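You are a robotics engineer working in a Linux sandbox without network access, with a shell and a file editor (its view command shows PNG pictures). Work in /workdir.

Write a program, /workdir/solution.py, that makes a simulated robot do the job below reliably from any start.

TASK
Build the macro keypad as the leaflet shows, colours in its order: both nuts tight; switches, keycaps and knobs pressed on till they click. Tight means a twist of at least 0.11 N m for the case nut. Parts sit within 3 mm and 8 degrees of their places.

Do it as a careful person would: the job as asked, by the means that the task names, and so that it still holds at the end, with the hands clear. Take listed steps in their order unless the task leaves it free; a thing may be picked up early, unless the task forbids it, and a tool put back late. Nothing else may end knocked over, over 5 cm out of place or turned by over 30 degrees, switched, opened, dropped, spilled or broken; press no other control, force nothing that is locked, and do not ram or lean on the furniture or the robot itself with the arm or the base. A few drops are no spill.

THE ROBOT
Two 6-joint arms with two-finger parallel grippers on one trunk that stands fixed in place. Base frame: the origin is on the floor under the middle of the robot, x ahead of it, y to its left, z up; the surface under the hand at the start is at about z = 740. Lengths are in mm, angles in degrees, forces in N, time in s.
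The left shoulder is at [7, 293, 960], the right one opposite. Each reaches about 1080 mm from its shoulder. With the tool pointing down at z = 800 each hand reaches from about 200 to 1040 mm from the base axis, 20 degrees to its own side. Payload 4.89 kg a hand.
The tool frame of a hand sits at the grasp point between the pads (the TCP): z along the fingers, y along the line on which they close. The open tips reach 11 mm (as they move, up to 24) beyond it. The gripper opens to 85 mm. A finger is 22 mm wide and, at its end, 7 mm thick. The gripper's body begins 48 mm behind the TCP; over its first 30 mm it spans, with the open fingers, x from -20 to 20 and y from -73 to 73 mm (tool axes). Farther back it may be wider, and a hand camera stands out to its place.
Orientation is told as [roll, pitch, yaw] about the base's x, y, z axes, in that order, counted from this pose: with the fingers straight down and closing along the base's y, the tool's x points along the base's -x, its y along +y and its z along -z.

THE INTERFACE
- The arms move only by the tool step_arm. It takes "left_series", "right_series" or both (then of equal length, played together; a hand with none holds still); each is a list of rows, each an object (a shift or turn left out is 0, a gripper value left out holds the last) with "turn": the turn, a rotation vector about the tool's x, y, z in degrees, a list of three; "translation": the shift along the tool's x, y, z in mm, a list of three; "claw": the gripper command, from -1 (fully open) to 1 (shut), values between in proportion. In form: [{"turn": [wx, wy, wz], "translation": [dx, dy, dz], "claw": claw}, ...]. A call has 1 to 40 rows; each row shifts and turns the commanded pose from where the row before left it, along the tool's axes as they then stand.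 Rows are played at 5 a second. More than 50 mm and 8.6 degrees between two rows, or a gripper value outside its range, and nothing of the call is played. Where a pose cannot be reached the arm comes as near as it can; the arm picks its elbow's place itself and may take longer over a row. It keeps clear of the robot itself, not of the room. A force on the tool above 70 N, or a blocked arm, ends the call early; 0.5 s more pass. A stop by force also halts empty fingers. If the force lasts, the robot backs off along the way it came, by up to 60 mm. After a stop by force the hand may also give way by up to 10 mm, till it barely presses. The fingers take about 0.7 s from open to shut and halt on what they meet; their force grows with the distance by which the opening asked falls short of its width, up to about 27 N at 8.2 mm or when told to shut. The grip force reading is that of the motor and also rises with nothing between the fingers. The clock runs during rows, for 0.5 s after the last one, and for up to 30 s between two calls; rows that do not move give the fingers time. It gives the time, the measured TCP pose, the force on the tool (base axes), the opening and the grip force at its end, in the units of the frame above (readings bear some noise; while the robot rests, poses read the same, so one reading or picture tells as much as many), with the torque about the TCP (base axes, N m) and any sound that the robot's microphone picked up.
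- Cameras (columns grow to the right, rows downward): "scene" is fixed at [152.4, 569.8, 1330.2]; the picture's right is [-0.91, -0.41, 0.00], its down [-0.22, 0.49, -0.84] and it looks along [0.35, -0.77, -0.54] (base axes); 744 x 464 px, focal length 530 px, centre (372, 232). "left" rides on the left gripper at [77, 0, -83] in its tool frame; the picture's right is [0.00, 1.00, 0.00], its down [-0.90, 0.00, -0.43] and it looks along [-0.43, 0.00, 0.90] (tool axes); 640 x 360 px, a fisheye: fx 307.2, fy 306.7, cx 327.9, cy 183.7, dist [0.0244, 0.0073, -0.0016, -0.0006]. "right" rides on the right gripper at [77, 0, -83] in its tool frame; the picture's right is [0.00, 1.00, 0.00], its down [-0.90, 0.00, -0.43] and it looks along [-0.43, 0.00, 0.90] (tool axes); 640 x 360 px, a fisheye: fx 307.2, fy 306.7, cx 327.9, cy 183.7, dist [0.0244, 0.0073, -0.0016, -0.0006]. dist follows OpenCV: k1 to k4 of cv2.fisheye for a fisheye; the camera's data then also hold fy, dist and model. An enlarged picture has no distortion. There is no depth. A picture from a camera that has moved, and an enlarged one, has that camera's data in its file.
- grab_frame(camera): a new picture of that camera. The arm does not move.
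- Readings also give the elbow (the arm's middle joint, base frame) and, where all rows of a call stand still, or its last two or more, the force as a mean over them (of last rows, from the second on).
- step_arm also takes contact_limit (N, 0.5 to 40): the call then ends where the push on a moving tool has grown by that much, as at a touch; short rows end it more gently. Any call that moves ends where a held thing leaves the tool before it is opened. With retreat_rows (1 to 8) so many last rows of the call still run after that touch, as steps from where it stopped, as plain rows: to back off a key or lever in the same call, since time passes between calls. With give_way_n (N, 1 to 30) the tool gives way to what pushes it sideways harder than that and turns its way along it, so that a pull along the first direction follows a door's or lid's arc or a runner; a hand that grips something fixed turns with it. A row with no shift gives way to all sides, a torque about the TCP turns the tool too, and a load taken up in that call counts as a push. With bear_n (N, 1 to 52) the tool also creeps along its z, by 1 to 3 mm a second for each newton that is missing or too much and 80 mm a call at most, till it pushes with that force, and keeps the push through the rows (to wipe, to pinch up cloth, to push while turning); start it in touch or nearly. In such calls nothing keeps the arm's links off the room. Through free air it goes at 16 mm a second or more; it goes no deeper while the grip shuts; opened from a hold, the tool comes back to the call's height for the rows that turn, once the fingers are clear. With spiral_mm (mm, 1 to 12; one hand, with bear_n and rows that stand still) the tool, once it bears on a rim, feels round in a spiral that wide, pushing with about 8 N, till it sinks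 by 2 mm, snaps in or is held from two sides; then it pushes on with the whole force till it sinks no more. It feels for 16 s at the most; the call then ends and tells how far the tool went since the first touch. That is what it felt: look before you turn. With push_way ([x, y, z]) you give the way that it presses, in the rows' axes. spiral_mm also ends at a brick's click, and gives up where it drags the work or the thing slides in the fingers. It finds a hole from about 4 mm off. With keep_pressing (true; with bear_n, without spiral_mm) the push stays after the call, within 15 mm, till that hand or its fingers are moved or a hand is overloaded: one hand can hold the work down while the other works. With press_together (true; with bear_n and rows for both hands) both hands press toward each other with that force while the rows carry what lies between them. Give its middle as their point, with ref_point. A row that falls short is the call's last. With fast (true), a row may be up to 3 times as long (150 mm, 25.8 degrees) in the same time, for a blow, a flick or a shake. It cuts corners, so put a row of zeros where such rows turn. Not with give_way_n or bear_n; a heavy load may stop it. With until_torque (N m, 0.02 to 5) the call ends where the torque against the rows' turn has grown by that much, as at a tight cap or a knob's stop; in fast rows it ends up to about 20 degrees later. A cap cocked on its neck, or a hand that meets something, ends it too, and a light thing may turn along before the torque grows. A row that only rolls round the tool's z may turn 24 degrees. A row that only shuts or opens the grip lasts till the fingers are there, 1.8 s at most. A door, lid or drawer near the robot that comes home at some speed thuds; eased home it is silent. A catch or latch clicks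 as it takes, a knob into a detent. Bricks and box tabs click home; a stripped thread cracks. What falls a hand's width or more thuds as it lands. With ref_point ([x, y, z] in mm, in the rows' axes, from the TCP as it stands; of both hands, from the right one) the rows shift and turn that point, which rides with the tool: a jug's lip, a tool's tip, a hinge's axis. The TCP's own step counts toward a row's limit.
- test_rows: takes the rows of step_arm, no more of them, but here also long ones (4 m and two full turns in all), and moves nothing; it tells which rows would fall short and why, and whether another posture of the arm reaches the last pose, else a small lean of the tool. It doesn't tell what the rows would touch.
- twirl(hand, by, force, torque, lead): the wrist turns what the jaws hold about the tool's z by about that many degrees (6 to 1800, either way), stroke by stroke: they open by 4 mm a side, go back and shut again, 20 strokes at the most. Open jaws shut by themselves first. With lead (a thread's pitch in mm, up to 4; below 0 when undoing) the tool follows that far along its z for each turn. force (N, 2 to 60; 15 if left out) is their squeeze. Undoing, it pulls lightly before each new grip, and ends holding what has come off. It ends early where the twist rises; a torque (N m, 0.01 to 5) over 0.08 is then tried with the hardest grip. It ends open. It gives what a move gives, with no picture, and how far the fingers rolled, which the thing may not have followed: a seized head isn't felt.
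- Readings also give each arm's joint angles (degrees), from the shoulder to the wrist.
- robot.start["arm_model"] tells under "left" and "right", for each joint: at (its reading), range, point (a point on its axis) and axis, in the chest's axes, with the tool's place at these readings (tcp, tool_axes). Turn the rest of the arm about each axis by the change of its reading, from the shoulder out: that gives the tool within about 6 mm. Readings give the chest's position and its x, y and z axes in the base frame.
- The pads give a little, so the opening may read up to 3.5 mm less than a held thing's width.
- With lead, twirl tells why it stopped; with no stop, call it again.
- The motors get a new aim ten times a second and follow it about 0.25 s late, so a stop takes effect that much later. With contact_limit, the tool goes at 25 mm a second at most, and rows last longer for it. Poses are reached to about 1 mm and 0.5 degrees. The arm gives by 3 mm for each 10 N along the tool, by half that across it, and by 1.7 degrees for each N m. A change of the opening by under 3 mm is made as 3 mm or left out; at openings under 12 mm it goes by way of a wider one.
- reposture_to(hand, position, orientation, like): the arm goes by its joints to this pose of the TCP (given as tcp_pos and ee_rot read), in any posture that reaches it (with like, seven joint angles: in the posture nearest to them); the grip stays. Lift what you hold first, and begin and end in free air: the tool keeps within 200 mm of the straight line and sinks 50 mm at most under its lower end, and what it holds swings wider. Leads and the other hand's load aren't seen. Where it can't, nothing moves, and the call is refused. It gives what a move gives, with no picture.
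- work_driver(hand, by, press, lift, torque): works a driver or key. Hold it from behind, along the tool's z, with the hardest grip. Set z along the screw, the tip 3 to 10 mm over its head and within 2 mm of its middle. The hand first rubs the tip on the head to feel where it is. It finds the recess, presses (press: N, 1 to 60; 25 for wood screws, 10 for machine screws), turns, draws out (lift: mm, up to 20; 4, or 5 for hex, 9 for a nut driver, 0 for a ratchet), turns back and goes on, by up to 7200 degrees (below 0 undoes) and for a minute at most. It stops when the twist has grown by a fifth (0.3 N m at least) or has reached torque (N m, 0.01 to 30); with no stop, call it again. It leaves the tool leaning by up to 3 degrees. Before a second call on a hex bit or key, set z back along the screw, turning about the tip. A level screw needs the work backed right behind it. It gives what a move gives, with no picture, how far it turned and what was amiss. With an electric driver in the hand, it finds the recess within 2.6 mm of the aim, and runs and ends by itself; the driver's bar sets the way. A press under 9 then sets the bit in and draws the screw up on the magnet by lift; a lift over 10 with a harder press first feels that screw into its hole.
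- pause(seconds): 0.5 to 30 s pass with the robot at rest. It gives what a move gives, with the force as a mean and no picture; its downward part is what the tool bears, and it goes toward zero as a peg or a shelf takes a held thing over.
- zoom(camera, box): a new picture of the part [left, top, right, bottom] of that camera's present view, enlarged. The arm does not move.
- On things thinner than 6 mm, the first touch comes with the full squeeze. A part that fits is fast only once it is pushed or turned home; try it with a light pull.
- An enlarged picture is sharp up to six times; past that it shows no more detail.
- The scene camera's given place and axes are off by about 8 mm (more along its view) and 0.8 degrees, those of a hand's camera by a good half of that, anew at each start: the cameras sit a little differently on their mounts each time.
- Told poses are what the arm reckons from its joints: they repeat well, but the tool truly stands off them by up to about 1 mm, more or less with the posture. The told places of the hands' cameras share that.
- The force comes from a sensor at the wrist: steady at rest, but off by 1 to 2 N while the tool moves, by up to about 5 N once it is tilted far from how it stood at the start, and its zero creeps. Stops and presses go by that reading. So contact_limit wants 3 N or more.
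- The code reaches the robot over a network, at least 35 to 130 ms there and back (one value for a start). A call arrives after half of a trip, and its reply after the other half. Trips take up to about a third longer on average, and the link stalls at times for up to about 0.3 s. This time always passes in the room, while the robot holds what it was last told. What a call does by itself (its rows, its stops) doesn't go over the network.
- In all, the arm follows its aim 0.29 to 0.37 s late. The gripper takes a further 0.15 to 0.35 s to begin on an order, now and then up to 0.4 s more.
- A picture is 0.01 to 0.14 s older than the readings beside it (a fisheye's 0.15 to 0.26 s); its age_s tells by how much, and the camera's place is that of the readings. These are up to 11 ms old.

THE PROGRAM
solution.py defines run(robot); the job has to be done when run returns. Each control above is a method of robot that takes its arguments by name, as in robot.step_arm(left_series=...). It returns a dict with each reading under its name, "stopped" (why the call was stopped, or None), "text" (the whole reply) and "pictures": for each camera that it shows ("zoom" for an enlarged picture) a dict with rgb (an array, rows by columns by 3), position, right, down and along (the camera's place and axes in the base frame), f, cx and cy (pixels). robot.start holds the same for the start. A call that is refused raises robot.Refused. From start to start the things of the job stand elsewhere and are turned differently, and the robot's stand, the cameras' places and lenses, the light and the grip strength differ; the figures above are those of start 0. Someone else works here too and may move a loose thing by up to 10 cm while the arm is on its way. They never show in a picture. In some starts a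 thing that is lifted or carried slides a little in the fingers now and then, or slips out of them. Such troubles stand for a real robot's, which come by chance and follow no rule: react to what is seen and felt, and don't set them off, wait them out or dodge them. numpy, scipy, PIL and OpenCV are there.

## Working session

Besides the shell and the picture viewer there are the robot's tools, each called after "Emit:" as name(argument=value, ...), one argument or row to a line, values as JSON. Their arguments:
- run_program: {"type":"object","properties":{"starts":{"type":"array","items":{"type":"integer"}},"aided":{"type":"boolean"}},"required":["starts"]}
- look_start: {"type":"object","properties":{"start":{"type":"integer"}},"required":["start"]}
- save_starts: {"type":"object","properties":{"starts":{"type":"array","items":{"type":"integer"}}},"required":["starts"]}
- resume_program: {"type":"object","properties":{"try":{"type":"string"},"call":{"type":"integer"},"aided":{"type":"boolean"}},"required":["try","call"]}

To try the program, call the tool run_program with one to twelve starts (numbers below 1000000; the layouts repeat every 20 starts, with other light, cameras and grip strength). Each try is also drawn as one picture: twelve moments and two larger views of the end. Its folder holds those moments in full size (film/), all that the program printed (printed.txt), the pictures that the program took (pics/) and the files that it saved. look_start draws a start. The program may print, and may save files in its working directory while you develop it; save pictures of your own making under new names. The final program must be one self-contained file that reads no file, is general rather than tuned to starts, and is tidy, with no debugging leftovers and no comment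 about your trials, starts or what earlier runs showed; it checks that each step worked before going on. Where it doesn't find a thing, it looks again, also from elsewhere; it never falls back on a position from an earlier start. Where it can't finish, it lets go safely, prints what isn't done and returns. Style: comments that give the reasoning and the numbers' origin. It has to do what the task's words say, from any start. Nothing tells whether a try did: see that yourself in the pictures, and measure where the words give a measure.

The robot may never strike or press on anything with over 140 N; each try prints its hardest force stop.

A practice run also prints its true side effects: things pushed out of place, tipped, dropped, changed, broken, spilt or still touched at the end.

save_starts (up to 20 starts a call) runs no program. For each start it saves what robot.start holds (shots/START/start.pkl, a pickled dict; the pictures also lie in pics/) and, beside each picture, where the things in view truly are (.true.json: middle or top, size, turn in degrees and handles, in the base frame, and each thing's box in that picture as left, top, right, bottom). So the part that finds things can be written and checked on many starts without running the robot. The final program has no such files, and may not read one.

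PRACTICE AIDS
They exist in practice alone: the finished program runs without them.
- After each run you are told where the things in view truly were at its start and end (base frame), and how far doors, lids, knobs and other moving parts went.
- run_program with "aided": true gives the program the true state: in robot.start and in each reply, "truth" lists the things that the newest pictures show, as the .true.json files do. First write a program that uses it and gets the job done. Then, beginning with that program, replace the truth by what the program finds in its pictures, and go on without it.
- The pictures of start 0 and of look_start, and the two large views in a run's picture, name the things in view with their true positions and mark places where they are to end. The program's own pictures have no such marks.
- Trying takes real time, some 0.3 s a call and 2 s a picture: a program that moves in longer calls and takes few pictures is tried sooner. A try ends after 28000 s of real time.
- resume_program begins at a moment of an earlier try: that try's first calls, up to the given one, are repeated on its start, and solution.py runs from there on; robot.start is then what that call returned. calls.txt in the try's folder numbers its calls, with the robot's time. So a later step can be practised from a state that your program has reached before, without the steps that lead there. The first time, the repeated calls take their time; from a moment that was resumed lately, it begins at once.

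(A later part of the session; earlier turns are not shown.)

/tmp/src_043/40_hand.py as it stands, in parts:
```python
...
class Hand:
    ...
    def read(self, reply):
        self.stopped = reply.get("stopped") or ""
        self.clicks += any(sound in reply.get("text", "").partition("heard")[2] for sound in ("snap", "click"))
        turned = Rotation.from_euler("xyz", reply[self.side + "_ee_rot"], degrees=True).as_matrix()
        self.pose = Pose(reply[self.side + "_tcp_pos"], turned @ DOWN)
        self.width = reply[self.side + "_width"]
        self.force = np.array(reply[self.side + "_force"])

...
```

```bash
cd /workdir; grep -n -B14 -A3 "TROUBLE" runs/045_start77/log.txt | cut -c1-170 | head -90; echo ------; grep -n -B32 -A25 "TROUBLE" runs/045_start45/log.txt | cut -c1-170 | head -90
```

```text
209-   999 c381    keypad q0.70 d [-0.21 -0.04] [ 559.3 -145.   748.2] y-0.3 t0.0
210-   999 c382    check_hold cap q0.87 d [-0.33  0.01  0.  ] rot [-0.06  0.53  0.12]
211-   999 c382    check_hold cap q0.87 d [-0.41  0.01  0.08] rot [-0.05  0.45  0.09]
212-  1002 c383    feel left 0.1 F [-0.4 -0.5  0.9] off [0.56 0.18]  at [ 0.23 80.56 39.4 ] r 90
213-  1004 c384    feel left 0.8 F [-0.4 -0.7  2.3] off [0.36 0.28]  at [ 0.33 80.36 32.9 ] r 90
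214-  1006 c385    ! step_arm None heard: snap 
215-  1006 c385    press 22 sank 1.1 F [-4.3 -3.  19.9]
216-  1009 c388    keypad q0.70 d [0.18 0.15] [ 559.4 -144.8  748.2] y-0.3 t0.0
217-  1009 c388    seat_error cap q0.71 d [-0.09 -0.05  0.13] rot [-0.55 -0.28 -0.07]
218-  1014 c390    keypad q0.61 d [-0.31 -0.1 ] [ 559.1 -144.9  748.2] y-0.4 t0.0
219-  1014 c390 TAKE orange cap
220-  1018 c394    fit cap [ 456.2 -404.2  740.2] y71.4 t0.0 s1.65 d [-0.17 -0.37  0.  ] 4.4s
221-  1018 c394   pick orange cap right [ 453.8 -403.4  766.1] y-18.6 t0.0 w 18 gap 2 risk 7.1
222-  1026 c397    feel left 5.8 F [-0.1 -0.7  1.6] off [ 0.22 -0.26] stop
223:  1026 c397 TROUBLE the fingers touched something on their way to the orange cap
224-  1052 c421 survey [ 559.7 -144.6  748.2] y-0.3 t0.0 {'kno': 2, 'blu': 1, 'ora': 1, 'whi': 1, 'gre': 1, 'yel': 1}
225-  1052 c421 TAKE orange cap
226-  1086 c425    fit cap [ 456.3 -404.3  740.2] y71.4 t0.0 s1.67 d [-0.15 -0.11  0.  ] 1.9s
227-  1086 c425   pick orange cap right [ 453.9 -403.5  766.1] y-18.6 t0.0 w 18 gap 2 risk 22.7
228-  1094 c428    feel left 6.0 F [-0.2 -0.7  1.1] off [0.89 0.24] stop
229:  1094 c428 TROUBLE the fingers touched something on their way to the orange cap
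230-  1119 c452 survey [ 559.5 -145.1  748.2] y-0.4 t0.0 {'kno': 2, 'blu': 1, 'ora': 1, 'gre': 1, 'yel': 1, 'whi': 1}
231-  1119 c452 TAKE orange cap
232-  1158 c457    fit cap [ 456.1 -404.1  740.2] y71.4 t0.0 s1.75 d [-0.45  0.33  0.  ] 1.7s
------
269-  1142 c467    feel left 4.9 F [ 1.1 -1.5  2.3] off [-0.65  0.57] stop at [-0.14 22.62 36.97] r 90
270-  1144 c468    press 9 sank 0.1 F [-0.7 -2.2  7.9]
271-  1146 c470    feel left -2.3 F [2.2 0.8 3.5] off [-0.14  0.45]  at [-0.19 22.26 36.96] r 90
272-  1149 c472    feel left 4.9 F [ 0.8 -0.6  2.5] off [-0.15  0.58] stop at [-0.13 22.22 36.97] r 90
273-  1151 c473    press 9 sank 0.1 F [-0.8 -1.9  8.3]
274-  1153 c475    feel left -2.1 F [-0.5 -0.3  3.8] off [0.92 0.37]  at [ 0.42 22.87 37.16] r 90
275-  1156 c477    feel left 5.1 F [ 0.4 -0.5  2.2] off [0.91 0.39] stop at [ 0.46 22.82 37.17] r 90
276-  1158 c478    press 9 sank 0.1 F [-1.  -1.5  7.7]
277-  1160 c480    feel left -2.1 F [ 0.  -0.7  3.6] off [ 0.67 -0.41]  at [ 0.46 23.02 37.17] r 90
278-  1163 c482    feel left 5.1 F [ 0.5 -0.6  1.6] off [ 0.46 -0.39] stop at [ 0.46 22.82 37.17] r 90
279-  1164 c483    press 9 sank 0.1 F [-1.2 -1.4  7.4]
280-  1167 c485    feel left -2.1 F [-2.  -2.6  4.2] off [-0.03 -0.31]  at [ 0.47 23.18 37.17] r 90
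281-  1169 c487    feel left 5.1 F [-0.5 -1.   2. ] off [-0.14 -0.29] stop at [ 0.56 23.12 37.17] r 90
282-  1171 c488    press 9 sank 0.1 F [-1.7 -2.4  9.3]
283-  1174 c490    feel left -2.1 F [ 0.4 -1.2  1.6] off [-1.48  0.68] stop at [ 0.59 23.17 37.17] r 90
284-  1176 c492    feel left 5.1 F [ 0.3 -0.5  2.3] off [-1.48  0.57] stop at [ 0.53 23.17 37.17] r 90
285-  1178 c493    press 9 sank 0.2 F [-1.2 -2.2  9.1]
286-  1180 c495    feel left -2.1 F [2.  0.  3.2] off [-0.59  1.53]  at [-0.03 23.16 37.17] r 90
287-  1183 c497    feel left 5.1 F [ 0.8 -0.2  2.1] off [-0.68  1.44] stop at [-0.08 23.11 37.16] r 90
288-  1185 c498    press 9 sank 0.2 F [-0.6 -1.9  8.9]
289-  1187 c500    feel left -2.0 F [2.6 2.1 2.6] off [0.2  1.43]  at [ 0.01 22.29 37.26] r 90
290-  1190 c502    feel left 5.2 F [ 0.4 -0.1  2. ] off [0.24 1.47] stop at [ 0.01 22.29 37.26] r 90
291-  1192 c503    press 9 sank 0.2 F [-0.9 -1.   8.9]
292-  1194 c505    feel left -2.0 F [1.2 1.1 0.9] off [1.11 0.08] stop at [ 0.12 22.25 37.26] r 90
293-  1197 c507    feel left 5.2 F [ 0.9 -0.1  2.2] off [1.23 0.09] stop at [ 0.12 22.35 37.26] r 90
294-  1199 c508    press 9 sank 0.2 F [ 0.  -0.6  8.6]
295-  1201 c510    feel left -2.2 F [-3.5 -1.3  6.3] off [ 0.71 -0.98]  at [ 0.54 22.75 37.06] r 90
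296-  1204 c512    feel left 5.1 F [0.4 0.4 1.6] off [ 0.74 -1.  ] stop at [ 0.49 22.75 37.17] r 90
297-  1206 c513    press 9 sank 0.2 F [-1.3 -1.1  9. ]
298-  1208 c515    feel left -2.2 F [-2.4 -2.6  5.6] off [-0.78 -0.77]  at [ 0.65 23.01 37.07] r 90
299-  1210 c517    feel left 5.1 F [-2.  -2.3  2.6] off [-0.69 -0.72] stop at [ 0.7  23.02 37.17] r 90
300-  1212 c518    press 9 sank 0.2 F [-1.9 -4.6  8.1]
301:  1214 c519 TROUBLE the green cap doesn't go in
302-  1215 c520   set down green cap [677.5  82.  748.2] y30.0 t0.0 tool [678.6  82.  773.1] y30.0 t0.0
303-  1225 c522    feel left -0.4 F [ 0.4 -0.6  1. ] off [ 0.53 -0.19]  at [69.4  29.61  7.57] r 30
304-  1228 c524    feel left 4.5 F [ 0.4 -0.6  2.3] off [ 0.52 -0.42] stop at [69.29 29.81  4.17] r 30
305-  1252 c549 survey [609.7  56.3 748.2] y-0.2 t0.0 {'kno': 2, 'blu': 1, 'whi': 1, 'gre': 1}
306-  1252 c549 TAKE green cap
307-  1287 c553    fit cap [680.6  83.5 748.2] y29.5 t0.0 s1.61 d [-0.69 -0.44  0.  ] 1.7s
308-  1287 c553   pick green cap right [682.8  84.8 774.1] y29.5 t0.0 w 18 gap 4 risk 3.0
309-  1293 c555    feel left 0.3 F [-0.2 -0.1  1.5] off [0.25 0.33] 
310-  1296 c557    picked w 17.6
311-  1300 c559    keypad q0.59 d [0.01 0.1 ] [609.6  56.4 748.2] y-0.4 t0.0
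312-  1300 c560    check_hold cap q0.86 d [-0.01  0.02  0.  ] rot [-0.03  0.66 -0.01]
313-  1300 c560    check_hold cap q0.86 d [-0.03  0.01  0.03] rot [-0.04  0.7  -0.02]
314-  1303 c561    feel left 0.8 F [ 0.1 -0.1  0.8] off [0.03 0.03]  at [-0.02 22.82 40.1 ] r -90
315-  1305 c562    feel left 1.3 F [ 0.4 -0.5  1.6] off [0.03 0.03] stop at [-0.02 22.82 33.4 ] r -90
316-  1306 c563    ! step_arm None heard: snap 
317-  1306 c563    press 22 sank 1.3 F [-4.3 -4.8 22. ]
318-  1310 c566    keypad q0.65 d [-0.21 -0.52] [609.5  55.9 748.2] y-0.2 t0.0
319-  1310 c566    seat_error cap q0.77 d [ 0.02 -0.1  -0.52] rot [-0.64 -0.07  0.09]
320-  1314 c568    keypad q0.64 d [0.28 0.78] [609.7  56.7 748.2] y-0.3 t0.0
321-  1314 c568 TAKE blue cap
322-  1319 c572    fit cap [550.4  -6.5 748.2] y40.8 t0.0 s1.65 d [-0.26 -0.02  0.  ] 1.9s
323-  1319 c572   pick blue cap right [548.5  -8.1 774.1] y40.8 t0.0 w 18 gap 4 risk 3.1
324-  1325 c574    feel left 0.1 F [-0.1 -0.5  0.7] off [0.07 0.13] 
325-  1328 c576    picked w 17.6
326-  1331 c578    keypad q0.67 d [-0.08  1.05] [609.4  56.9 748.2] y-0.3 t0.0
```

```bash
cd /workdir; sed -n 1,150p runs/045_start76/log.txt | cut -c1-150
```

```text
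    10 c9 calibrate left 0.88 [0.43 0.74 8.59] [1.1  1.03 0.87]
    15 c14 calibrate right 0.98 [1.01 5.3  0.13] [1.11 1.01 0.88]
    34 c30 swivel 10 [ 0.09 -0.17  0.17] q0.59 [ 708.1 -146.6  748.2] y0.2 t0.0
    61 c46 swivel 10 [ 0.03 -0.27 -0.04] q0.51 [ 707.5 -146.8  748.2] y-179.9 t0.0
    84 c68    fit board [800.9  64.7 757.1] y0.5 t4.1 q0.46 d [-1.12 -0.09  3.93]
    84 c68    fit plate [ 878.7 -146.7  748.2] y0.1 t0.0 q0.45 d [ 0.01  0.58 -0.  ]
    84 c68    fit battery [651.9 236.8 750.2] y-45.0 t180.0 q0.23 d [0.07 4.21 2.  ]
    84 c68    fit battery [ 713.2 -238.1  772.2] y0.0 t180.0 q0.00 d [ 0. -0. 10.]
    84 c68    fit weight [ 633.8 -197.3  748.2] y-0.0 t0.0 q0.00 d [0. 0. 0.]
    84 c68    fit weight [ 693.4 -158.   753.4] y-0.0 t0.0 q0.29 d [-0.62 -0.05 -8.8 ]
    84 c68 survey [ 707.4 -146.6  748.2] y0.2 t0.0 {'boa': 1, 'pla': 1, 'wei': 1, 'kno': 2, 'nut': 2, 'blu': 1, 'ora': 1, 'red': 1, 'gre': 1, 'swi': 6
   122 c71 leaflet ['red', 'orange', 'yellow', 'green', 'blue', 'white']
   122 c71 TAKE weight
   133 c75    fit weight [ 693.4 -158.   753.4] y-0.0 t0.0 q0.00 d [0. 0. 0.]
   133 c75 TROUBLE the weight isn't where it was
   158 c98    fit board [801.3  66.4 755.9] y0.4 t6.0 q0.40 d [-1.14 -0.09  2.68]
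   158 c98    fit board [ 700.  -138.6  762.2] y-179.8 t0.0 q0.00 d [0. 0. 0.]
   158 c98    fit board [801.3  64.9 756. ] y0.4 t4.1 q0.41 d [ 0.35  0.15 -1.14]
   158 c98    fit plate [ 878.5 -146.7  748.2] y-0.3 t0.0 q0.43 d [-0.36 -0.16 -0.  ]
   158 c98    fit battery [650.4 237.3 750.2] y90.0 t180.0 q0.24 d [-1.15 15.62  2.  ]
   158 c98    fit battery [ 706.9 -191.2  772.2] y-90.0 t180.0 q0.00 d [-0.  0. 10.]
   158 c98    fit weight [ 686.5 -472.5  757.2] y92.5 t113.7 q0.44 d [-12.52 -16.37   9.01]
   158 c98 survey [ 707.7 -147.   748.2] y0.2 t0.0 {'boa': 1, 'pla': 1, 'wei': 1, 'kno': 2, 'nut': 2, 'blu': 1, 'red': 1, 'ora': 1, 'swi': 6, 'whi': 1
   158 c98 TAKE weight
   193 c102    fit weight [ 686.4 -463.4  753.2] y87.9 t66.3 q0.00 d [-0.03  9.16 -4.02]
   193 c102 TROUBLE the weight isn't where it was
   218 c126    fit board [801.4  64.9 757.2] y0.3 t1.8 q0.50 d [-0.91 -1.17  4.01]
   218 c126    fit plate [ 878.5 -146.8  748.2] y0.1 t0.0 q0.42 d [-0.71  0.23 -0.  ]
   218 c126    fit battery [709.6 234.8 758.2] y180.0 t180.0 q0.00 d [ 0. -0. 10.]
   218 c126    fit battery [722.3 -50.  772.2] y0.0 t180.0 q0.00 d [ 0.  0. 10.]
   218 c126    fit weight [634.3 150.9 748.2] y-2.4 t0.0 q0.00 d [0. 0. 0.]
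   218 c126    fit weight [ 699.3 -243.7  753.4] y0.7 t0.0 q0.27 d [ 5.22  1.23 -8.8 ]
   218 c126    fit weight [ 688.  -464.5  754.7] y87.7 t75.4 q0.45 d [ 1.49  8.05 -2.54]
   218 c126 survey [ 708.4 -146.9  748.2] y-0.2 t0.0 {'boa': 1, 'pla': 1, 'wei': 1, 'kno': 2, 'nut': 2, 'ora': 1, 'blu': 1, 'red': 1, 'gre': 1, 'swi':
   218 c126 TAKE weight
   258 c131    fit weight [ 688.  -464.5  754.7] y87.7 t75.4 q0.00 d [0. 0. 0.]
   258 c131 TROUBLE the weight isn't where it was
   285 c155    fit board [801.5  65.1 756.1] y0.4 t5.7 q0.43 d [-0.75 -1.48  2.88]
   285 c155    fit plate [ 879.  -146.5  748.2] y0.2 t0.0 q0.40 d [ 0.67  0.43 -0.  ]
   285 c155    fit plate [ 746.  -149.1  757.2] y178.7 t89.1 q0.22 d [-0.42  7.74 -4.96]
   285 c155    fit plate [ 879.1 -146.5  748.2] y0.2 t0.0 q0.40 d [0.65 0.33 0.  ]
   285 c155    fit battery [652.4 239.  740.2] y138.3 t0.0 q0.23 d [ 4.75  3.29 -8.  ]
   285 c155    fit battery [ 706.9 -190.6  772.2] y90.0 t180.0 q0.00 d [-0.  0. 10.]
   285 c155    fit weight [862.3 167.3 750.1] y89.7 t49.6 q0.30 d [5.24 5.13 1.88]
   285 c155    fit weight [688.2 -49.5 758.6] y2.4 t94.5 q0.35 d [-4.06 -0.69 -3.63]
   285 c155    fit weight [ 670.6 -464.   754.6] y90.5 t74.3 q0.46 d [-17.4    0.46  -0.08]
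   285 c155 survey [ 707.9 -146.9  748.2] y0.2 t0.0 {'boa': 1, 'pla': 1, 'wei': 1, 'kno': 2, 'nut': 1, 'red': 1, 'ora': 1, 'blu': 1, 'gre': 1, 'swi': 
   285 c155 TAKE weight
   320 c159    fit weight [ 670.6 -464.   754.6] y90.5 t74.3 q0.00 d [0. 0. 0.]
   320 c159 TROUBLE the weight isn't where it was
   346 c183    fit board [801.3  64.9 757.5] y0.5 t1.1 q0.49 d [-1.23 -0.56  4.3 ]
   346 c183    fit plate [ 878.4 -146.2  748.2] y-0.2 t0.0 q0.41 d [ 0.48  0.65 -0.  ]
   346 c183    fit plate [ 644.2 -218.   762.2] y-176.0 t0.0 q0.00 d [0. 0. 0.]
   346 c183    fit plate [ 878.4 -146.2  748.2] y-0.1 t0.0 q0.41 d [-0.65  0.22 -0.  ]
   346 c183    fit battery [651.6 237.  740.2] y133.8 t0.0 q0.23 d [ 0.08  4.8  -8.  ]
   346 c183    fit battery [ 694.9 -237.8  772.2] y-90.0 t180.0 q0.00 d [-0.  0. 10.]
   346 c183    fit weight [ 697.9 -470.4  765.3] y-92.0 t108.9 q0.44 d [-19.51 -12.2   17.13]
   346 c183 survey [ 707.1 -146.5  748.2] y-0.0 t0.0 {'boa': 1, 'pla': 1, 'wei': 1, 'kno': 2, 'nut': 2, 'blu': 1, 'ora': 1, 'gre': 1, 'red': 1, 'swi':
   346 c183 TAKE weight
   386 c188    fit weight [ 697.9 -470.4  765.3] y-92.0 t108.9 q0.00 d [0. 0. 0.]
   386 c188 TROUBLE the weight isn't where it was
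   412 c212    fit board [801.   66.6 756.2] y0.4 t7.0 q0.43 d [-1.    0.02  3.  ]
   412 c212    fit plate [ 877.9 -146.8  748.2] y-0.3 t0.0 q0.41 d [-0.55 -0.26 -0.  ]
   412 c212    fit plate [ 746.  -146.9  770.2] y0.0 t180.0 q0.00 d [0. 0. 8.]
   412 c212    fit plate [ 877.9 -146.8  748.2] y-0.3 t0.0 q0.41 d [-0.43 -0.56 -0.  ]
   412 c212    fit battery [649.4 228.  750.2] y166.0 t180.0 q0.22 d [-0.89  6.16  2.  ]
   412 c212    fit battery [ 706.3 -191.1  772.2] y0.0 t180.0 q0.00 d [-0.  0. 10.]
   412 c212    fit weight [628.8 -27.  757.2] y0.2 t87.3 q0.21 d [ -4.42 -14.24   9.03]
   412 c212    fit weight [691.3 -49.7 763.6] y0.4 t0.0 q0.27 d [-0.78 -2.14  1.4 ]
   412 c212    fit weight [ 689.3 -462.7  754.4] y89.9 t66.2 q0.42 d [ -8.62   7.71 -10.91]
   412 c212 survey [ 707.4 -146.9  748.2] y0.2 t0.0 {'boa': 1, 'pla': 1, 'kno': 2, 'nut': 2, 'blu': 1, 'red': 1, 'swi': 6, 'ora': 1, 'whi': 1, 'gre': 
   412 c212 TAKE weight
   446 c218    fit board [800.   65.2 756.9] y0.5 t0.1 q0.53 d [-0.95 -1.37  0.72]
   446 c218   pick board right [800.5  19.2 792.5] y0.5 t0.1 w 6 gap 4 risk 4.3
   458 c220    feel left -0.3 F [ 0.6 -0.2  0.1] off [-0.2   0.23] 
   461 c222    picked w 5.8
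   461 c222   set down board [524.3 168.3 740.5] y0.0 t0.0 tool [524.1 122.3 775.7] y0.0 t0.0
   467 c224    feel left 1.3 F [ 0.3 -0.5 -0.2] off [ 0.35 -0.92]  at [-181.78  316.66    1.39] r 0
   469 c225    feel left 0.3 F [ 0.2 -0.3 -0.2] off [0.25 0.17]  at [-181.88  315.56   -7.91] r 0
   495 c250    fit board [526.7 167.6 740.2] y-0.1 t0.0 q0.54 d [  1.78   2.05 -13.  ]
   495 c250    fit plate [ 879.3 -146.4  748.2] y-0.1 t0.0 q0.40 d [ 0.42  0.51 -0.  ]
   495 c250    fit plate [ 644.4 -217.9  762.2] y-176.0 t0.0 q0.00 d [0. 0. 0.]
   495 c250    fit plate [ 879.3 -146.4  748.2] y-0.1 t0.0 q0.40 d [1.34 0.38 0.  ]
   495 c250    fit battery [806.7 160.8 748.2] y161.4 t0.0 q0.64 d [-0.02 -0.01 -0.  ]
   495 c250    fit weight [795.6  21.5 748.2] y88.4 t0.0 q0.62 d [-0.03 -0.05 -0.  ]
   495 c250 survey [ 707.2 -146.5  748.2] y-0.2 t0.0 {'boa': 1, 'pla': 1, 'bat': 1, 'wei': 1, 'kno': 2, 'nut': 2, 'blu': 1, 'ora': 1, 'gre': 1, 'red':
   530 c254    fit weight [795.2  22.1 748.2] y88.6 t0.0 q0.62 d [-0.39  0.65 -0.  ]
   530 c254   pick weight left [795.2  22.1 771.2] y-91.4 t0.0 w 56 gap 4 risk 3.4
   536 c256    feel left -0.6 F [ 0.6 -0.6  0.1] off [ 0.01 -0.46] 
   539 c258    picked w 56.2
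   544 c260    keypad q0.81 d [ 0.65 -0.1 ] [ 708.  -146.6  748.2] y0.0 t0.0
   544 c261    check_hold weight q0.76 d [-0.5   0.46 -0.  ] rot [-0.    2.36  0.  ]
   544 c261    check_hold weight q0.87 d [-1.33  0.03  1.36] rot [-0.   -0.79  0.  ]
   548 c263    feel left -0.5 F [-0.7 -0.6 -0.8] off [0.34 0.22]  at [ 0.37 44.74 18.92] l 0
   550 c264    feel left 0.2 F [ 1.1  0.1 -1.7] off [0.43 0.42]  at [ 0.47 44.54 13.02] l 0
   553 c267    keypad q0.64 d [-0.46  0.6 ] [ 707.4 -146.   748.2] y-0.2 t0.0
   553 c267    seat_error weight q0.89 d [ 0.08 -0.84 -0.43] rot [ 0.   -0.43  0.07]
   553 c267 TAKE battery
   558 c271    fit battery [805.8 160.5 748.2] y161.3 t0.0 q0.66 d [-0.91 -0.24 -0.  ]
   558 c271   pick battery left [805.8 160.5 773. ] y-18.7 t0.0 w 46 gap 4 risk 3.0
   563 c273    feel left -0.4 F [0.1 0.2 0.1] off [0.37 0.13] 
   567 c275    picked w 46.1
   573 c277    keypad q0.77 d [ 1.1  -0.61] [ 708.4 -146.6  748.2] y-0.1 t0.0
   573 c278    check_hold battery q0.82 d [0.39 0.04 0.  ] rot [ 0.   0.2 -0. ]
   573 c278    check_hold battery q0.86 d [-0.07 -0.06  0.62] rot [ 0.   -0.34 -0.  ]
   577 c280    feel left 0.2 F [0.  0.2 0.3] off [-0.01  0.23]  at [ -0.04 -44.81  19.6 ] l -180
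   579 c281    feel left -0.0 F [ 0.5 -1.2  0.6] off [-0.41 -0.07]  at [  0.36 -45.11  12.8 ] l -180
   582 c284    keypad q0.76 d [0.21 0.1 ] [ 708.4 -146.5  748.2] y0.1 t0.0
   582 c284    seat_error battery q0.81 d [ 0.08 -0.08 -0.04] rot [ 0.09  0.79 -0.2 ]
   582 c284 TAKE board
   597 c292    fit board [524.3 167.5 740.2] y0.0 t0.0 q0.55 d [-2.41 -0.02 -0.  ]
   597 c292   pick board right [524.3 121.5 775.7] y0.0 t0.0 w 6 gap 4 risk 4.4
   608 c294    feel left 0.1 F [ 0.  -0.3  0.1] off [0.81 0.14] 
   611 c296    picked w 5.8
   614 c299    keypad q0.68 d [-1.18 -0.31] [ 707.3 -146.8  748.2] y0.1 t0.0
   614 c301    check_hold board q0.62 d [-0.42 -0.07 -0.  ] rot [ 0.62 -0.65 -1.51]
   614 c301    check_hold board q0.67 d [-0.2  -0.26 -0.49] rot [ 0.33 -0.35 -1.69]
   618 c303    feel left -0.3 F [ 0.2 -0.1 -0.3] off [0.33 0.53]  at [ 0.22 -0.49 36.92] r -1
   621 c305    feel left 16.0 F [ 0.2 -0.1  0.8] off [0.24 0.25] stop at [ 0.22 -0.35 31.64] r -1
   624 c307    feel left -0.6 F [-0.1 -0.2 -0.6] off [-0.49 -0.34]  at [ 0.72  0.34 36.64] r -2
   627 c309    feel left 15.9 F [0.  0.1 1. ] off [-0.49 -0.73] stop at [ 0.83  0.64 31.64] r -2
   629 c311    feel left -0.1 F [ 0.  -0.1 -0.9] off [-0.02  0.32]  at [ 0.32  0.45 37.04] r -1
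   632 c313    feel left 15.9 F [-0.4 -0.2  1.1] off [-0.01  0.04] stop at [ 0.43  0.65 31.54] r -1
   635 c315    feel left 0.1 F [ 0.  -0.4 -0.7] off [-0.03 -0.08]  at [-0.57  0.85 37.24] r -1
   637 c317    feel left 15.8 F [-0.2 -0.2  1.2] off [-0.12 -0.16] stop at [-0.57  0.85 31.44] r -1
   640 c319    feel left -0.0 F [ 0.3 -0.1 -0.6] off [ 0.21 -0.07]  at [-0.38  0.04 37.14] r -2
   643 c321    feel left 15.8 F [-0.2 -0.4  1. ] off [-0.17 -0.34] stop at [-0.68  0.24 31.44] r -2
   645 c323    feel left 0.1 F [ 0.  -0.5 -0.6] off [-0.46 -0.93]  at [-0.98  0.15 37.34] r -1
   648 c325    feel left 16.1 F [ 0.  -0.3  0.7] off [-0.02 -0.03] stop at [-0.48 -0.85 31.74] r -1
   651 c327    feel left -0.1 F [-0.3 -0.2 -1.1] off [-0.33  0.27]  at [ 0.02 -1.05 37.04] r -1
   654 c329    feel left 16.0 F [-0.4 -0.1  0.7] off [-0.32 -0.02] stop at [ 0.12 -0.85 31.64] r -1
   656 c331    feel left -0.4 F [ 0.  -0.6 -0.8] off [ 0.35 -0.17]  at [ 0.62  0.15 36.74] r -1
   659 c333    feel left 16.0 F [-0.2 -0.4  0.8] off [ 0.07 -0.15] stop at [ 0.42  0.05 31.64] r -1
   661 c335    feel left -0.0 F [-0.3 -0.6 -0.4] off [ 0.07 -0.36]  at [-0.28  0.35 37.14] r -2
   664 c337    feel left 16.1 F [-0.1 -0.5  0.8] off [-0.16 -0.34] stop at [-0.28  0.25 31.74] r -2
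   667 c339    feel left 0.1 F [-0.3 -0.6 -0.4] off [-0.11 -0.65]  at [ 2.02  0.58 37.16] r -2
   670 c341    feel left 16.2 F [-0.4 -0.2  0.8] off [-0.06 -0.74] stop at [ 2.03  0.64 31.83] r -2
   672 c343    feel left 0.5 F [ 0.2 -0.7 -1.1] off [-0.07  0.5 ]  at [ 1.02  0.98 37.55] r -2
   675 c345    feel left 15.9 F [-0.4 -0.5  0.7] off [ 0.17 -0.06] stop at [ 1.33  1.48 31.45] r -2
   677 c347    feel left -0.2 F [-0.2 -0.5 -0.7] off [ 0.21 -0.61]  at [-1.17  2.16 36.94] r -1
   680 c349    feel left 16.0 F [-0.3 -0.5  0.9] off [-0.17 -0.09] stop at [-1.38  1.56 31.64] r -1
   683 c351    feel left 0.2 F [-0.4 -0.4 -0.6] off [ 0.11 -0.27]  at [-1.55  0.37 37.49] r -2
   686 c353    feel left 15.3 F [-0.6 -0.4  0.4] off [-0.64 -0.28] stop at [-2.25  0.27 31.19] r -2
   688 c355    feel left -0.0 F [-0.4 -0.5 -0.4] off [ 0.01 -0.22]  at [-0.75 -1.23 37.29] r -2
   691 c357    feel left 15.8 F [-0.4 -0.3  0.8] off [-0.05 -0.46] stop at [-0.75 -1.13 31.59] r -2
   694 c359    feel left -0.3 F [-0.6 -0.6 -0.9] off [0.22 0.18]  at [ 1.17 -1.94 36.6 ] r -2
   696 c361    feel left 16.0 F [-0.5 -0.7  0.9] off [ 0.22 -0.25] stop at [ 1.28 -1.48 31.48] r -2
   698 c362 TROUBLE the board doesn't go in
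   699 c363   set down board [ 538.5 -221.8  741. ] y1.7 t0.5 tool [ 539.  -267.5  776.1] y0.0 t0.0
   706 c365    feel left 0.1 F [ 0.  -0.8 -0.4] off [ 0.07 -0.  ]  at [-168.89  -74.7     0.81] r 0
```

```bash
cd /workdir; export OMP_NUM_THREADS=1 OPENBLAS_NUM_THREADS=1; python dev/ev.py 400 045_76:102,301 045_77:394; cp /tmp/m.png /tmp/m1.png; python dev/ev.py 530 045_45:455-466; grep -n -B3 -A14 "TAKE green cap" runs/045_start45/log.txt | cut -c1-160 | head -24; sed -n 150,185p runs/045_start76/log.txt | cut -c1-150; grep -B6 -A3 "closed to" runs/045_start76/log.txt | cut -c1-160
```

```text
251-  1098 c440    keypad q0.70 d [ 0.14 -0.06] [608.2  52.4 748.2] y-0.3 t0.0
252-  1098 c440    seat_error cap q0.79 d [-0.12 -0.04 -0.41] rot [-0.88 -0.22  0.29]
253-  1102 c442    keypad q0.64 d [0.16 0.71] [608.3  53.1 748.2] y-0.2 t0.0
254:  1102 c442 TAKE green cap
255-  1107 c446    fit cap [ 506.9 -261.   740.2] y5.0 t0.0 s1.71 d [-0.08 -0.15  0.  ] 4.9s
256-  1107 c446   pick green cap right [ 504.4 -261.2  766.1] y5.0 t0.0 w 18 gap 4 risk 6.5
257-  1114 c448    feel left 0.2 F [ 0.1 -0.2  1.3] off [ 0.07 -0.1 ] 
258-  1117 c450    picked w 17.6
259-  1121 c452    keypad q0.67 d [0.03 0.82] [608.2  53.2 748.2] y-0.3 t0.0
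260-  1121 c453    check_hold cap q0.60 d [ 2.34  0.49 -0.  ] rot [-0.12  1.93  0.18]
261-  1121 c453    check_hold cap q0.71 d [ 3.29  0.62 -1.27] rot [-0.06  2.41  0.12]
262-  1125 c455    feel left 5.1 F [ 0.4 -1.2  0.5] off [-1.81 -0.42] stop at [-0.41 20.97 44.37] r 90
263-  1128 c457    feel left 5.9 F [-0.1 -1.7  1.3] off [-2.61 -0.41] stop at [-0.41 20.17 37.97] r 90
264-  1130 c458    press 9 sank 0.1 F [-2.2 -6.1  9.6]
265-  1133 c460    feel left -1.3 F [-0.3 -0.7  1.5] off [-1.47  0.68] stop at [ 0.64 22.09 37.97] r 90
266-  1135 c462    feel left 5.0 F [ 0.1 -0.1  3. ] off [-1.52  0.66] stop at [ 0.59 22.09 37.08] r 90
267-  1137 c463    press 9 sank 0.1 F [-1.4 -1.4  7.9]
268-  1140 c465    feel left -0.8 F [ 2.3 -2.   0.8] off [-0.34  0.35]  at [-0.29 22.87 38.47] r 90
--
303-  1225 c522    feel left -0.4 F [ 0.4 -0.6  1. ] off [ 0.53 -0.19]  at [69.4  29.61  7.57] r 30
304-  1228 c524    feel left 4.5 F [ 0.4 -0.6  2.3] off [ 0.52 -0.42] stop at [69.29 29.81  4.17] r 30
305-  1252 c549 survey [609.7  56.3 748.2] y-0.2 t0.0 {'kno': 2, 'blu': 1, 'whi': 1, 'gre': 1}
306:  1252 c549 TAKE green cap
307-  1287 c553    fit cap [680.6  83.5 748.2] y29.5 t0.0 s1.61 d [-0.69 -0.44  0.  ] 1.7s
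   706 c365    feel left 0.1 F [ 0.  -0.8 -0.4] off [ 0.07 -0.  ]  at [-168.89  -74.7     0.81] r 0
   708 c366    feel left 0.3 F [-0.1 -0.8  0. ] off [ 0.17 -0.  ]  at [-168.71  -74.57   -7.13] r 0
   734 c391    fit board [ 534.1 -223.3  740.2] y7.6 t0.0 q0.56 d [  3.63  -0.82 -13.  ]
   734 c391    fit plate [ 878.1 -146.5  748.2] y-0.3 t0.0 q0.43 d [-0.61  0.25 -0.  ]
   734 c391 survey [ 707.7 -146.8  748.2] y0.2 t0.0 {'boa': 1, 'pla': 1, 'kno': 2, 'nut': 2, 'blu': 1, 'red': 1, 'swi': 6, 'ora': 1, 'whi': 1, 'gre': 
   734 c391 TAKE board
   769 c397    fit board [ 532.9 -222.7  740.2] y7.6 t0.0 q0.66 d [-1.18  0.55 -0.  ]
   769 c397   pick board right [ 539.  -268.3  775.7] y7.6 t0.0 w 6 gap 4 risk 4.2
   781 c399    feel left -0.0 F [-0.1 -0.2  0.2] off [0.43 0.05] 
   784 c401    picked w 5.8
   787 c404    keypad q0.67 d [-0.14 -0.15] [ 707.5 -146.9  748.2] y0.1 t0.0
   787 c406    check_hold board q0.62 d [-0.72  0.47 -0.  ] rot [0.28 2.09 0.11]
   787 c406    check_hold board q0.67 d [-1.16 -0.24  1.15] rot [0.3  1.29 0.07]
   791 c408    feel left 0.9 F [-0.1 -0.2 -0.4] off [0.12 0.4 ]  at [ 0.22 -0.47 38.03] r 0
   794 c409    feel left -0.4 F [ 0.  -0.4 -0.4] off [-0.21  0.21]  at [-0.08 -0.27 15.23] r 0
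   797 c413    seat_error board q0.74 d [ 0.03  0.26 -0.08] rot [-0.31  0.85 -0.09]
   797 c413 TAKE plate
   803 c419    fit plate [ 879.  -146.9  748.2] y0.2 t0.0 q0.56 d [ 0.93 -0.42 -0.  ]
   803 c419   pick plate right [ 879.  -146.9  772.3] y90.2 t0.0 w 44 gap 4 risk 3.4
   814 c421    feel left -0.0 F [-0.3  0.1 -0.1] off [0.25 0.09] 
   818 c423    picked w 43.9
   819 c426    keypad q0.62 d [ 0.55 -1.05] [ 708.1 -147.9  748.2] y0.1 t0.0
   819 c428    check_hold plate q0.61 d [ 0.13 -0.01  0.  ] rot [-0.    0.54  0.  ]
   819 c428    check_hold plate q0.70 d [-0.39 -0.08  0.91] rot [-0.    0.08 -0.  ]
   823 c430    feel left -0.3 F [ 0.1 -0.4 -1.5] off [0.02 0.02]  at [ 0.02 -0.01 36.89] r 90
   826 c432    feel left 12.3 F [0.  0.4 0.6] off [0.54 0.22] stop at [ 0.22  0.53 31.69] r 90
   829 c434    feel left 0.2 F [ 0.2 -0.6 -2.2] off [-0.28  0.02]  at [ 0.92 -0.32 37.39] r 90
   832 c436    feel left 13.1 F [-0.2 -0.4  0.7] off [-0.26  0.42] stop at [ 1.32 -0.27 32.49] r 90
   834 c438    feel left 0.1 F [ 0.4 -0.2 -2.4] off [0.14 0.27]  at [ 0.72  0.88 37.29] r 90
   837 c439    feel left -0.3 F [-0.3 -0.8 -1.4] off [ 0.44 -0.03]  at [ 0.42  1.19 19.09] r 90
   840 c443    seat_error plate q0.67 d [ 0.2   0.27 -2.02] rot [ 0.86  0.37 -0.  ]
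   848 c446    feel left -0.0 F [-0.2 -0.2  0.2] off [-0.29 -0.46] 
   850 c447    press 22 sank 0.7 F [-5.4 -3.  21.1]
   859 c452    feel left -0.1 F [ 0.2 -0.3  0.4] off [-0.04 -0.06] 
   861 c453    press 22 sank 0.4 F [-5.6 -1.1 22.3]
   866 c457    keypad q0.61 d [-0.25  1.18] [ 707.8 -146.8  748.2] y0.1 t0.0
  1438 c593 TROUBLE the switch left the fingers
  1462 c616 survey [ 708.5 -147.7  748.2] y-0.3 t0.0 {'kno': 2, 'blu': 1, 'red': 1, 'ora': 1, 'swi': 3, 'whi': 1, 'gre': 1, 'yel': 1}
  1462 c616 TAKE switch
  1496 c620    fit switch [477.4  22.  740.2] y7.9 t0.0 s1.66 d [-0.87 -0.51  0.  ] 2.8s
  1496 c620   pick switch right [479.9  22.4 774.5] y7.9 t0.0 w 14 gap 4 risk 3.9
  1504 c622    feel left 0.4 F [-0.6 -0.5  0.1] off [0.63 0.14] 
  1505 c623 TROUBLE the fingers closed to 4 mm at the switch
  1531 c648 survey [ 709.2 -147.6  748.2] y-0.2 t0.0 {'kno': 2, 'ora': 1, 'blu': 1, 'red': 1, 'gre': 1, 'yel': 1, 'swi': 3, 'whi': 1}
  1531 c648 TAKE switch
  1566 c652    fit switch [588.9 186.7 740.2] y14.2 t0.0 s1.66 d [-0.44 -0.16 -0.  ] 2.8sTraceback (most recent call last):
  File "/workdir/dev/ev.py", line 44, in <module>
    sz=int(sys.argv[1]); show(E,sz,max(1,1600//sz))
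                         ~~~~^^^^^^^^^^^^^^^^^^^^^^
  File "/workdir/dev/ev.py", line 38, in show
    grid(T,cols)
    ~~~~^^^^^^^^
  File "<string>", line 29, in grid
    return _nx.concatenate(arrs, 0, dtype=dtype, casting=casting)
           ~~~~~~~~~~~~~~~^^^^^^^^^^^^^^^^^^^^^^^^^^^^^^^^^^^^^^^
ValueError: need at least one array to concatenate
```

View /tmp/m1.png

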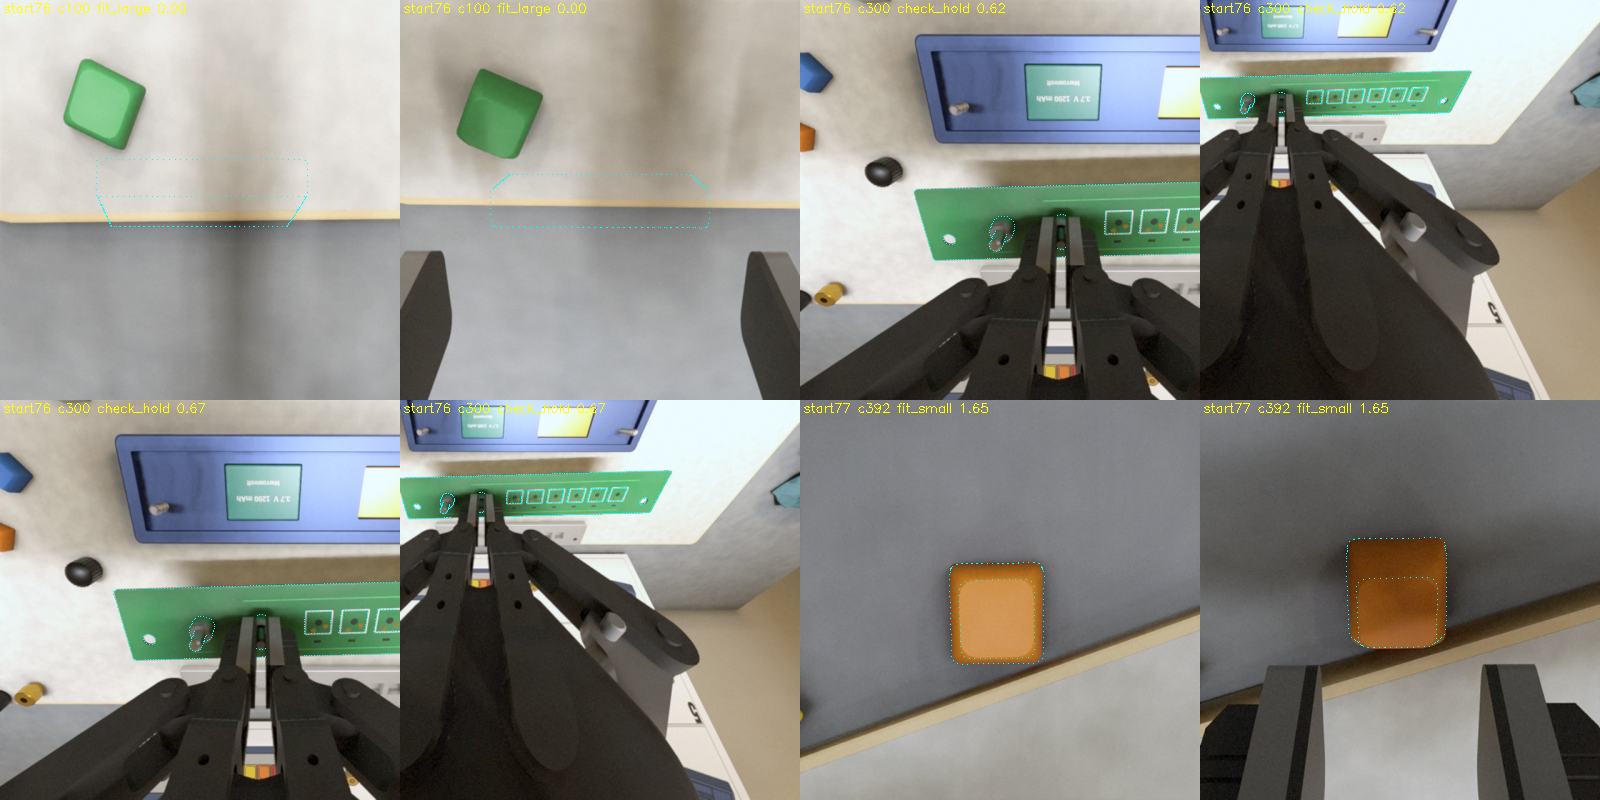

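View /tmp/m.png

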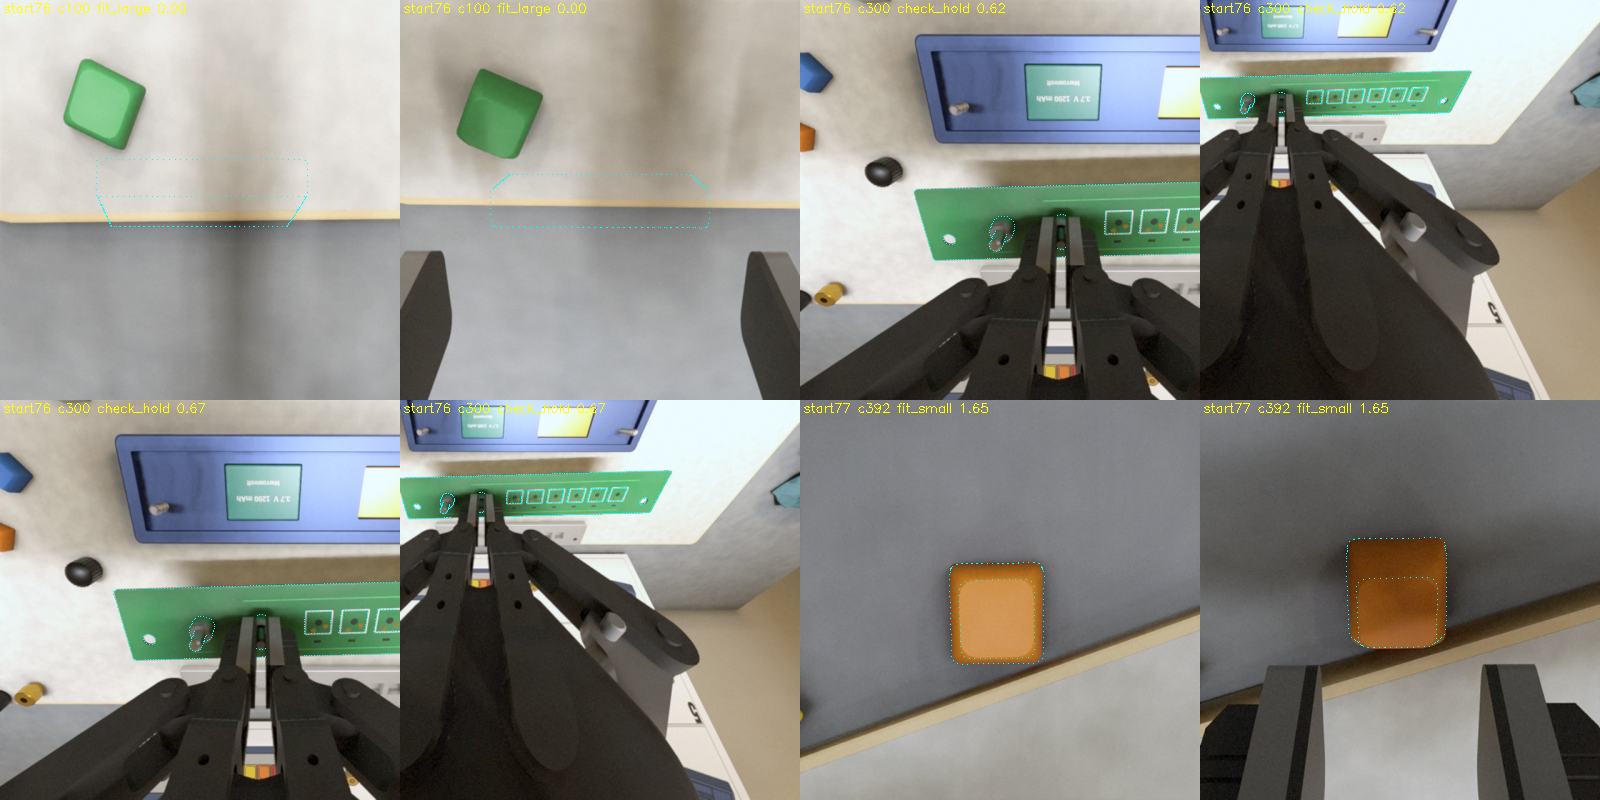

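```bash
cd /workdir; cat > /tmp/s1.py <<'E'
import glob,re,numpy as np
rows=[]
for f in sorted(glob.glob('runs/03[1-9]_*/log.txt')+glob.glob('runs/04*/log.txt')):
    L=open(f).read().split('\n'); i=0
    while i<len(L)-1:
        m=re.search(r'check_hold (cap|switch|knob|nut) q([\d.]+) d \[(.*?)\]',L[i]); m2=re.search(r'check_hold (\w+) q([\d.]+) d \[(.*?)\]',L[i+1])
        if m and m2:
            mm=m2 if float(m2[2])>float(m[2])+.04 else m
            d=np.array(mm[3].split(),float); n=0; tr=''
            for l in L[i+2:]:
                if 'TAKE' in l: break
                n+='feel left' in l
                if 'TROUBLE' in l: tr=l.split('TROUBLE')[1]; break
            rows.append((f[5:16],m[1],d,n//2,tr)); i+=1
        i+=1
print(len(rows))
for k in('cap','switch','knob','nut'):
    a=np.array([np.linalg.norm(r[2]) for r in rows if r[1]==k]); print(k,len(a),np.percentile(a,[50,90,99]).round(2))
for r in rows:
    if np.linalg.norm(r[2])>1.3 or r[3]>2: print(*r)
E
python /tmp/s1.py; grep -n "def distance" -A14 src/10_geometry.py; grep -n "class Thing" -A16 src/*.py
```

```text
658
cap 233 [0.21 0.68 2.88]
switch 256 [0.28 0.65 1.05]
knob 78 [0.19 0.6  1.8 ]
nut 91 [0.22 0.58 1.97]
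031_start43 switch [-0.31  0.05 -1.29] 1 
031_start43 cap [-0.41 -0.01  2.52] 1 
031_start43 cap [0.22 0.02 3.61] 1 
031_start51 cap [ 0.13 -0.02  2.72] 0  test drop
035_start36 switch [-0.3   0.02 -0.  ] 4 
035_start36 knob [ 0.75 -0.02 -0.81] 3 
035_start57 knob [-0.05 -0.01 -1.72] 1 
035_start59 nut [ 1.3  -0.03  0.  ] 1 
035_start59 knob [0.39 0.02 2.03] 1 
035_start63 cap [2.93 0.34 0.  ] 0  the green cap left the fingers
038_start25 cap [ 0.09  0.02 -0.  ] 13  the blue cap doesn't go in
038_start74 nut [ 0.23 -0.05 -1.92] 1 
042_start46 nut [-0.01  0.07  2.29] 1 
042_start46 cap [ 0.21 -0.    1.8 ] 1 
042_start49 cap [-0.33  0.02  2.42] 1 
043_start42 cap [-1.34  0.05  0.85] 1 
043_start42 cap [-0.03 -0.06  2.09] 1 
043_start56 nut [-0.19 -0.03 -0.  ] 4 
045_start45 switch [ 0.5  -0.02 -1.24] 1 
045_start45 cap [ 3.29  0.62 -1.27] 13  the green cap doesn't go in
045_start76 nut [-0.74 -0.01  1.4 ] 1 
045_start76 cap [-0.19 -0.07  2.66] 1 
045_start76 cap [-0.41 -0.09  1.29] 1 
045_start76 knob [-0.59 -0.13  1.26] 1 
152:    def distance(self, pose, points, limit):
153-        """From the nearest of the points to the surface, up to a limit; negative inside."""
154-        points = pose.inverse()(points[np.linalg.norm(points - pose(self.middle), axis=1) < self.radius + abs(limit)])
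155-        for wall, f in zip(self.walls, self.faces) if len(points) else ():
156-            near = points[((points > wall.min(0) - limit) & (points < wall.max(0) + limit)).all(1)]
157-            limit = (near @ f[:, :3].T + f[:, 3]).max(1).min(initial=limit)
158-        return limit
159-
160-    def hides(self, points, eye, grow=-0.15):
161-        """Which points can't be seen from the eye. Shrunk a little, it doesn't hide its own skin."""
162-        rays = unit(eye - points)
163-        hidden = np.zeros(len(points), bool)
164-        for wall, f in zip(self.walls, self.faces):
165-            middle = wall.mean(0)
166-            near = (np.linalg.norm(np.cross(middle - points, rays), axis=1)
src/30_things.py:81:class Thing:
src/30_things.py-82-    def __init__(self, kind, pose, colour=None):
src/30_things.py-83-        self.kind, self.pose, self.colour = kind, pose, colour
src/30_things.py-84-
src/30_things.py-85-    @property
src/30_things.py-86-    def middle(self):
src/30_things.py-87-        return self.pose(self.kind.middle)
src/30_things.py-88-
src/30_things.py-89-    def __str__(self):
src/30_things.py-90-        return f"{self.colour} cap" if self.colour else self.kind.name
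src/30_things.py-91-
src/30_things.py-92-
src/30_things.py-93-def combined(things):
src/30_things.py-94-    """One shape, in the frame of the first thing, for things that are put together."""
src/30_things.py-95-    frame = things[0].pose.inverse()
src/30_things.py-96-    solids, marks, walls = ([(frame * thing.pose)(points) for thing in things for points in getattr(thing.kind, part)]
src/30_things.py-97-                            for part in ("solids", "marks", "walls"))
```

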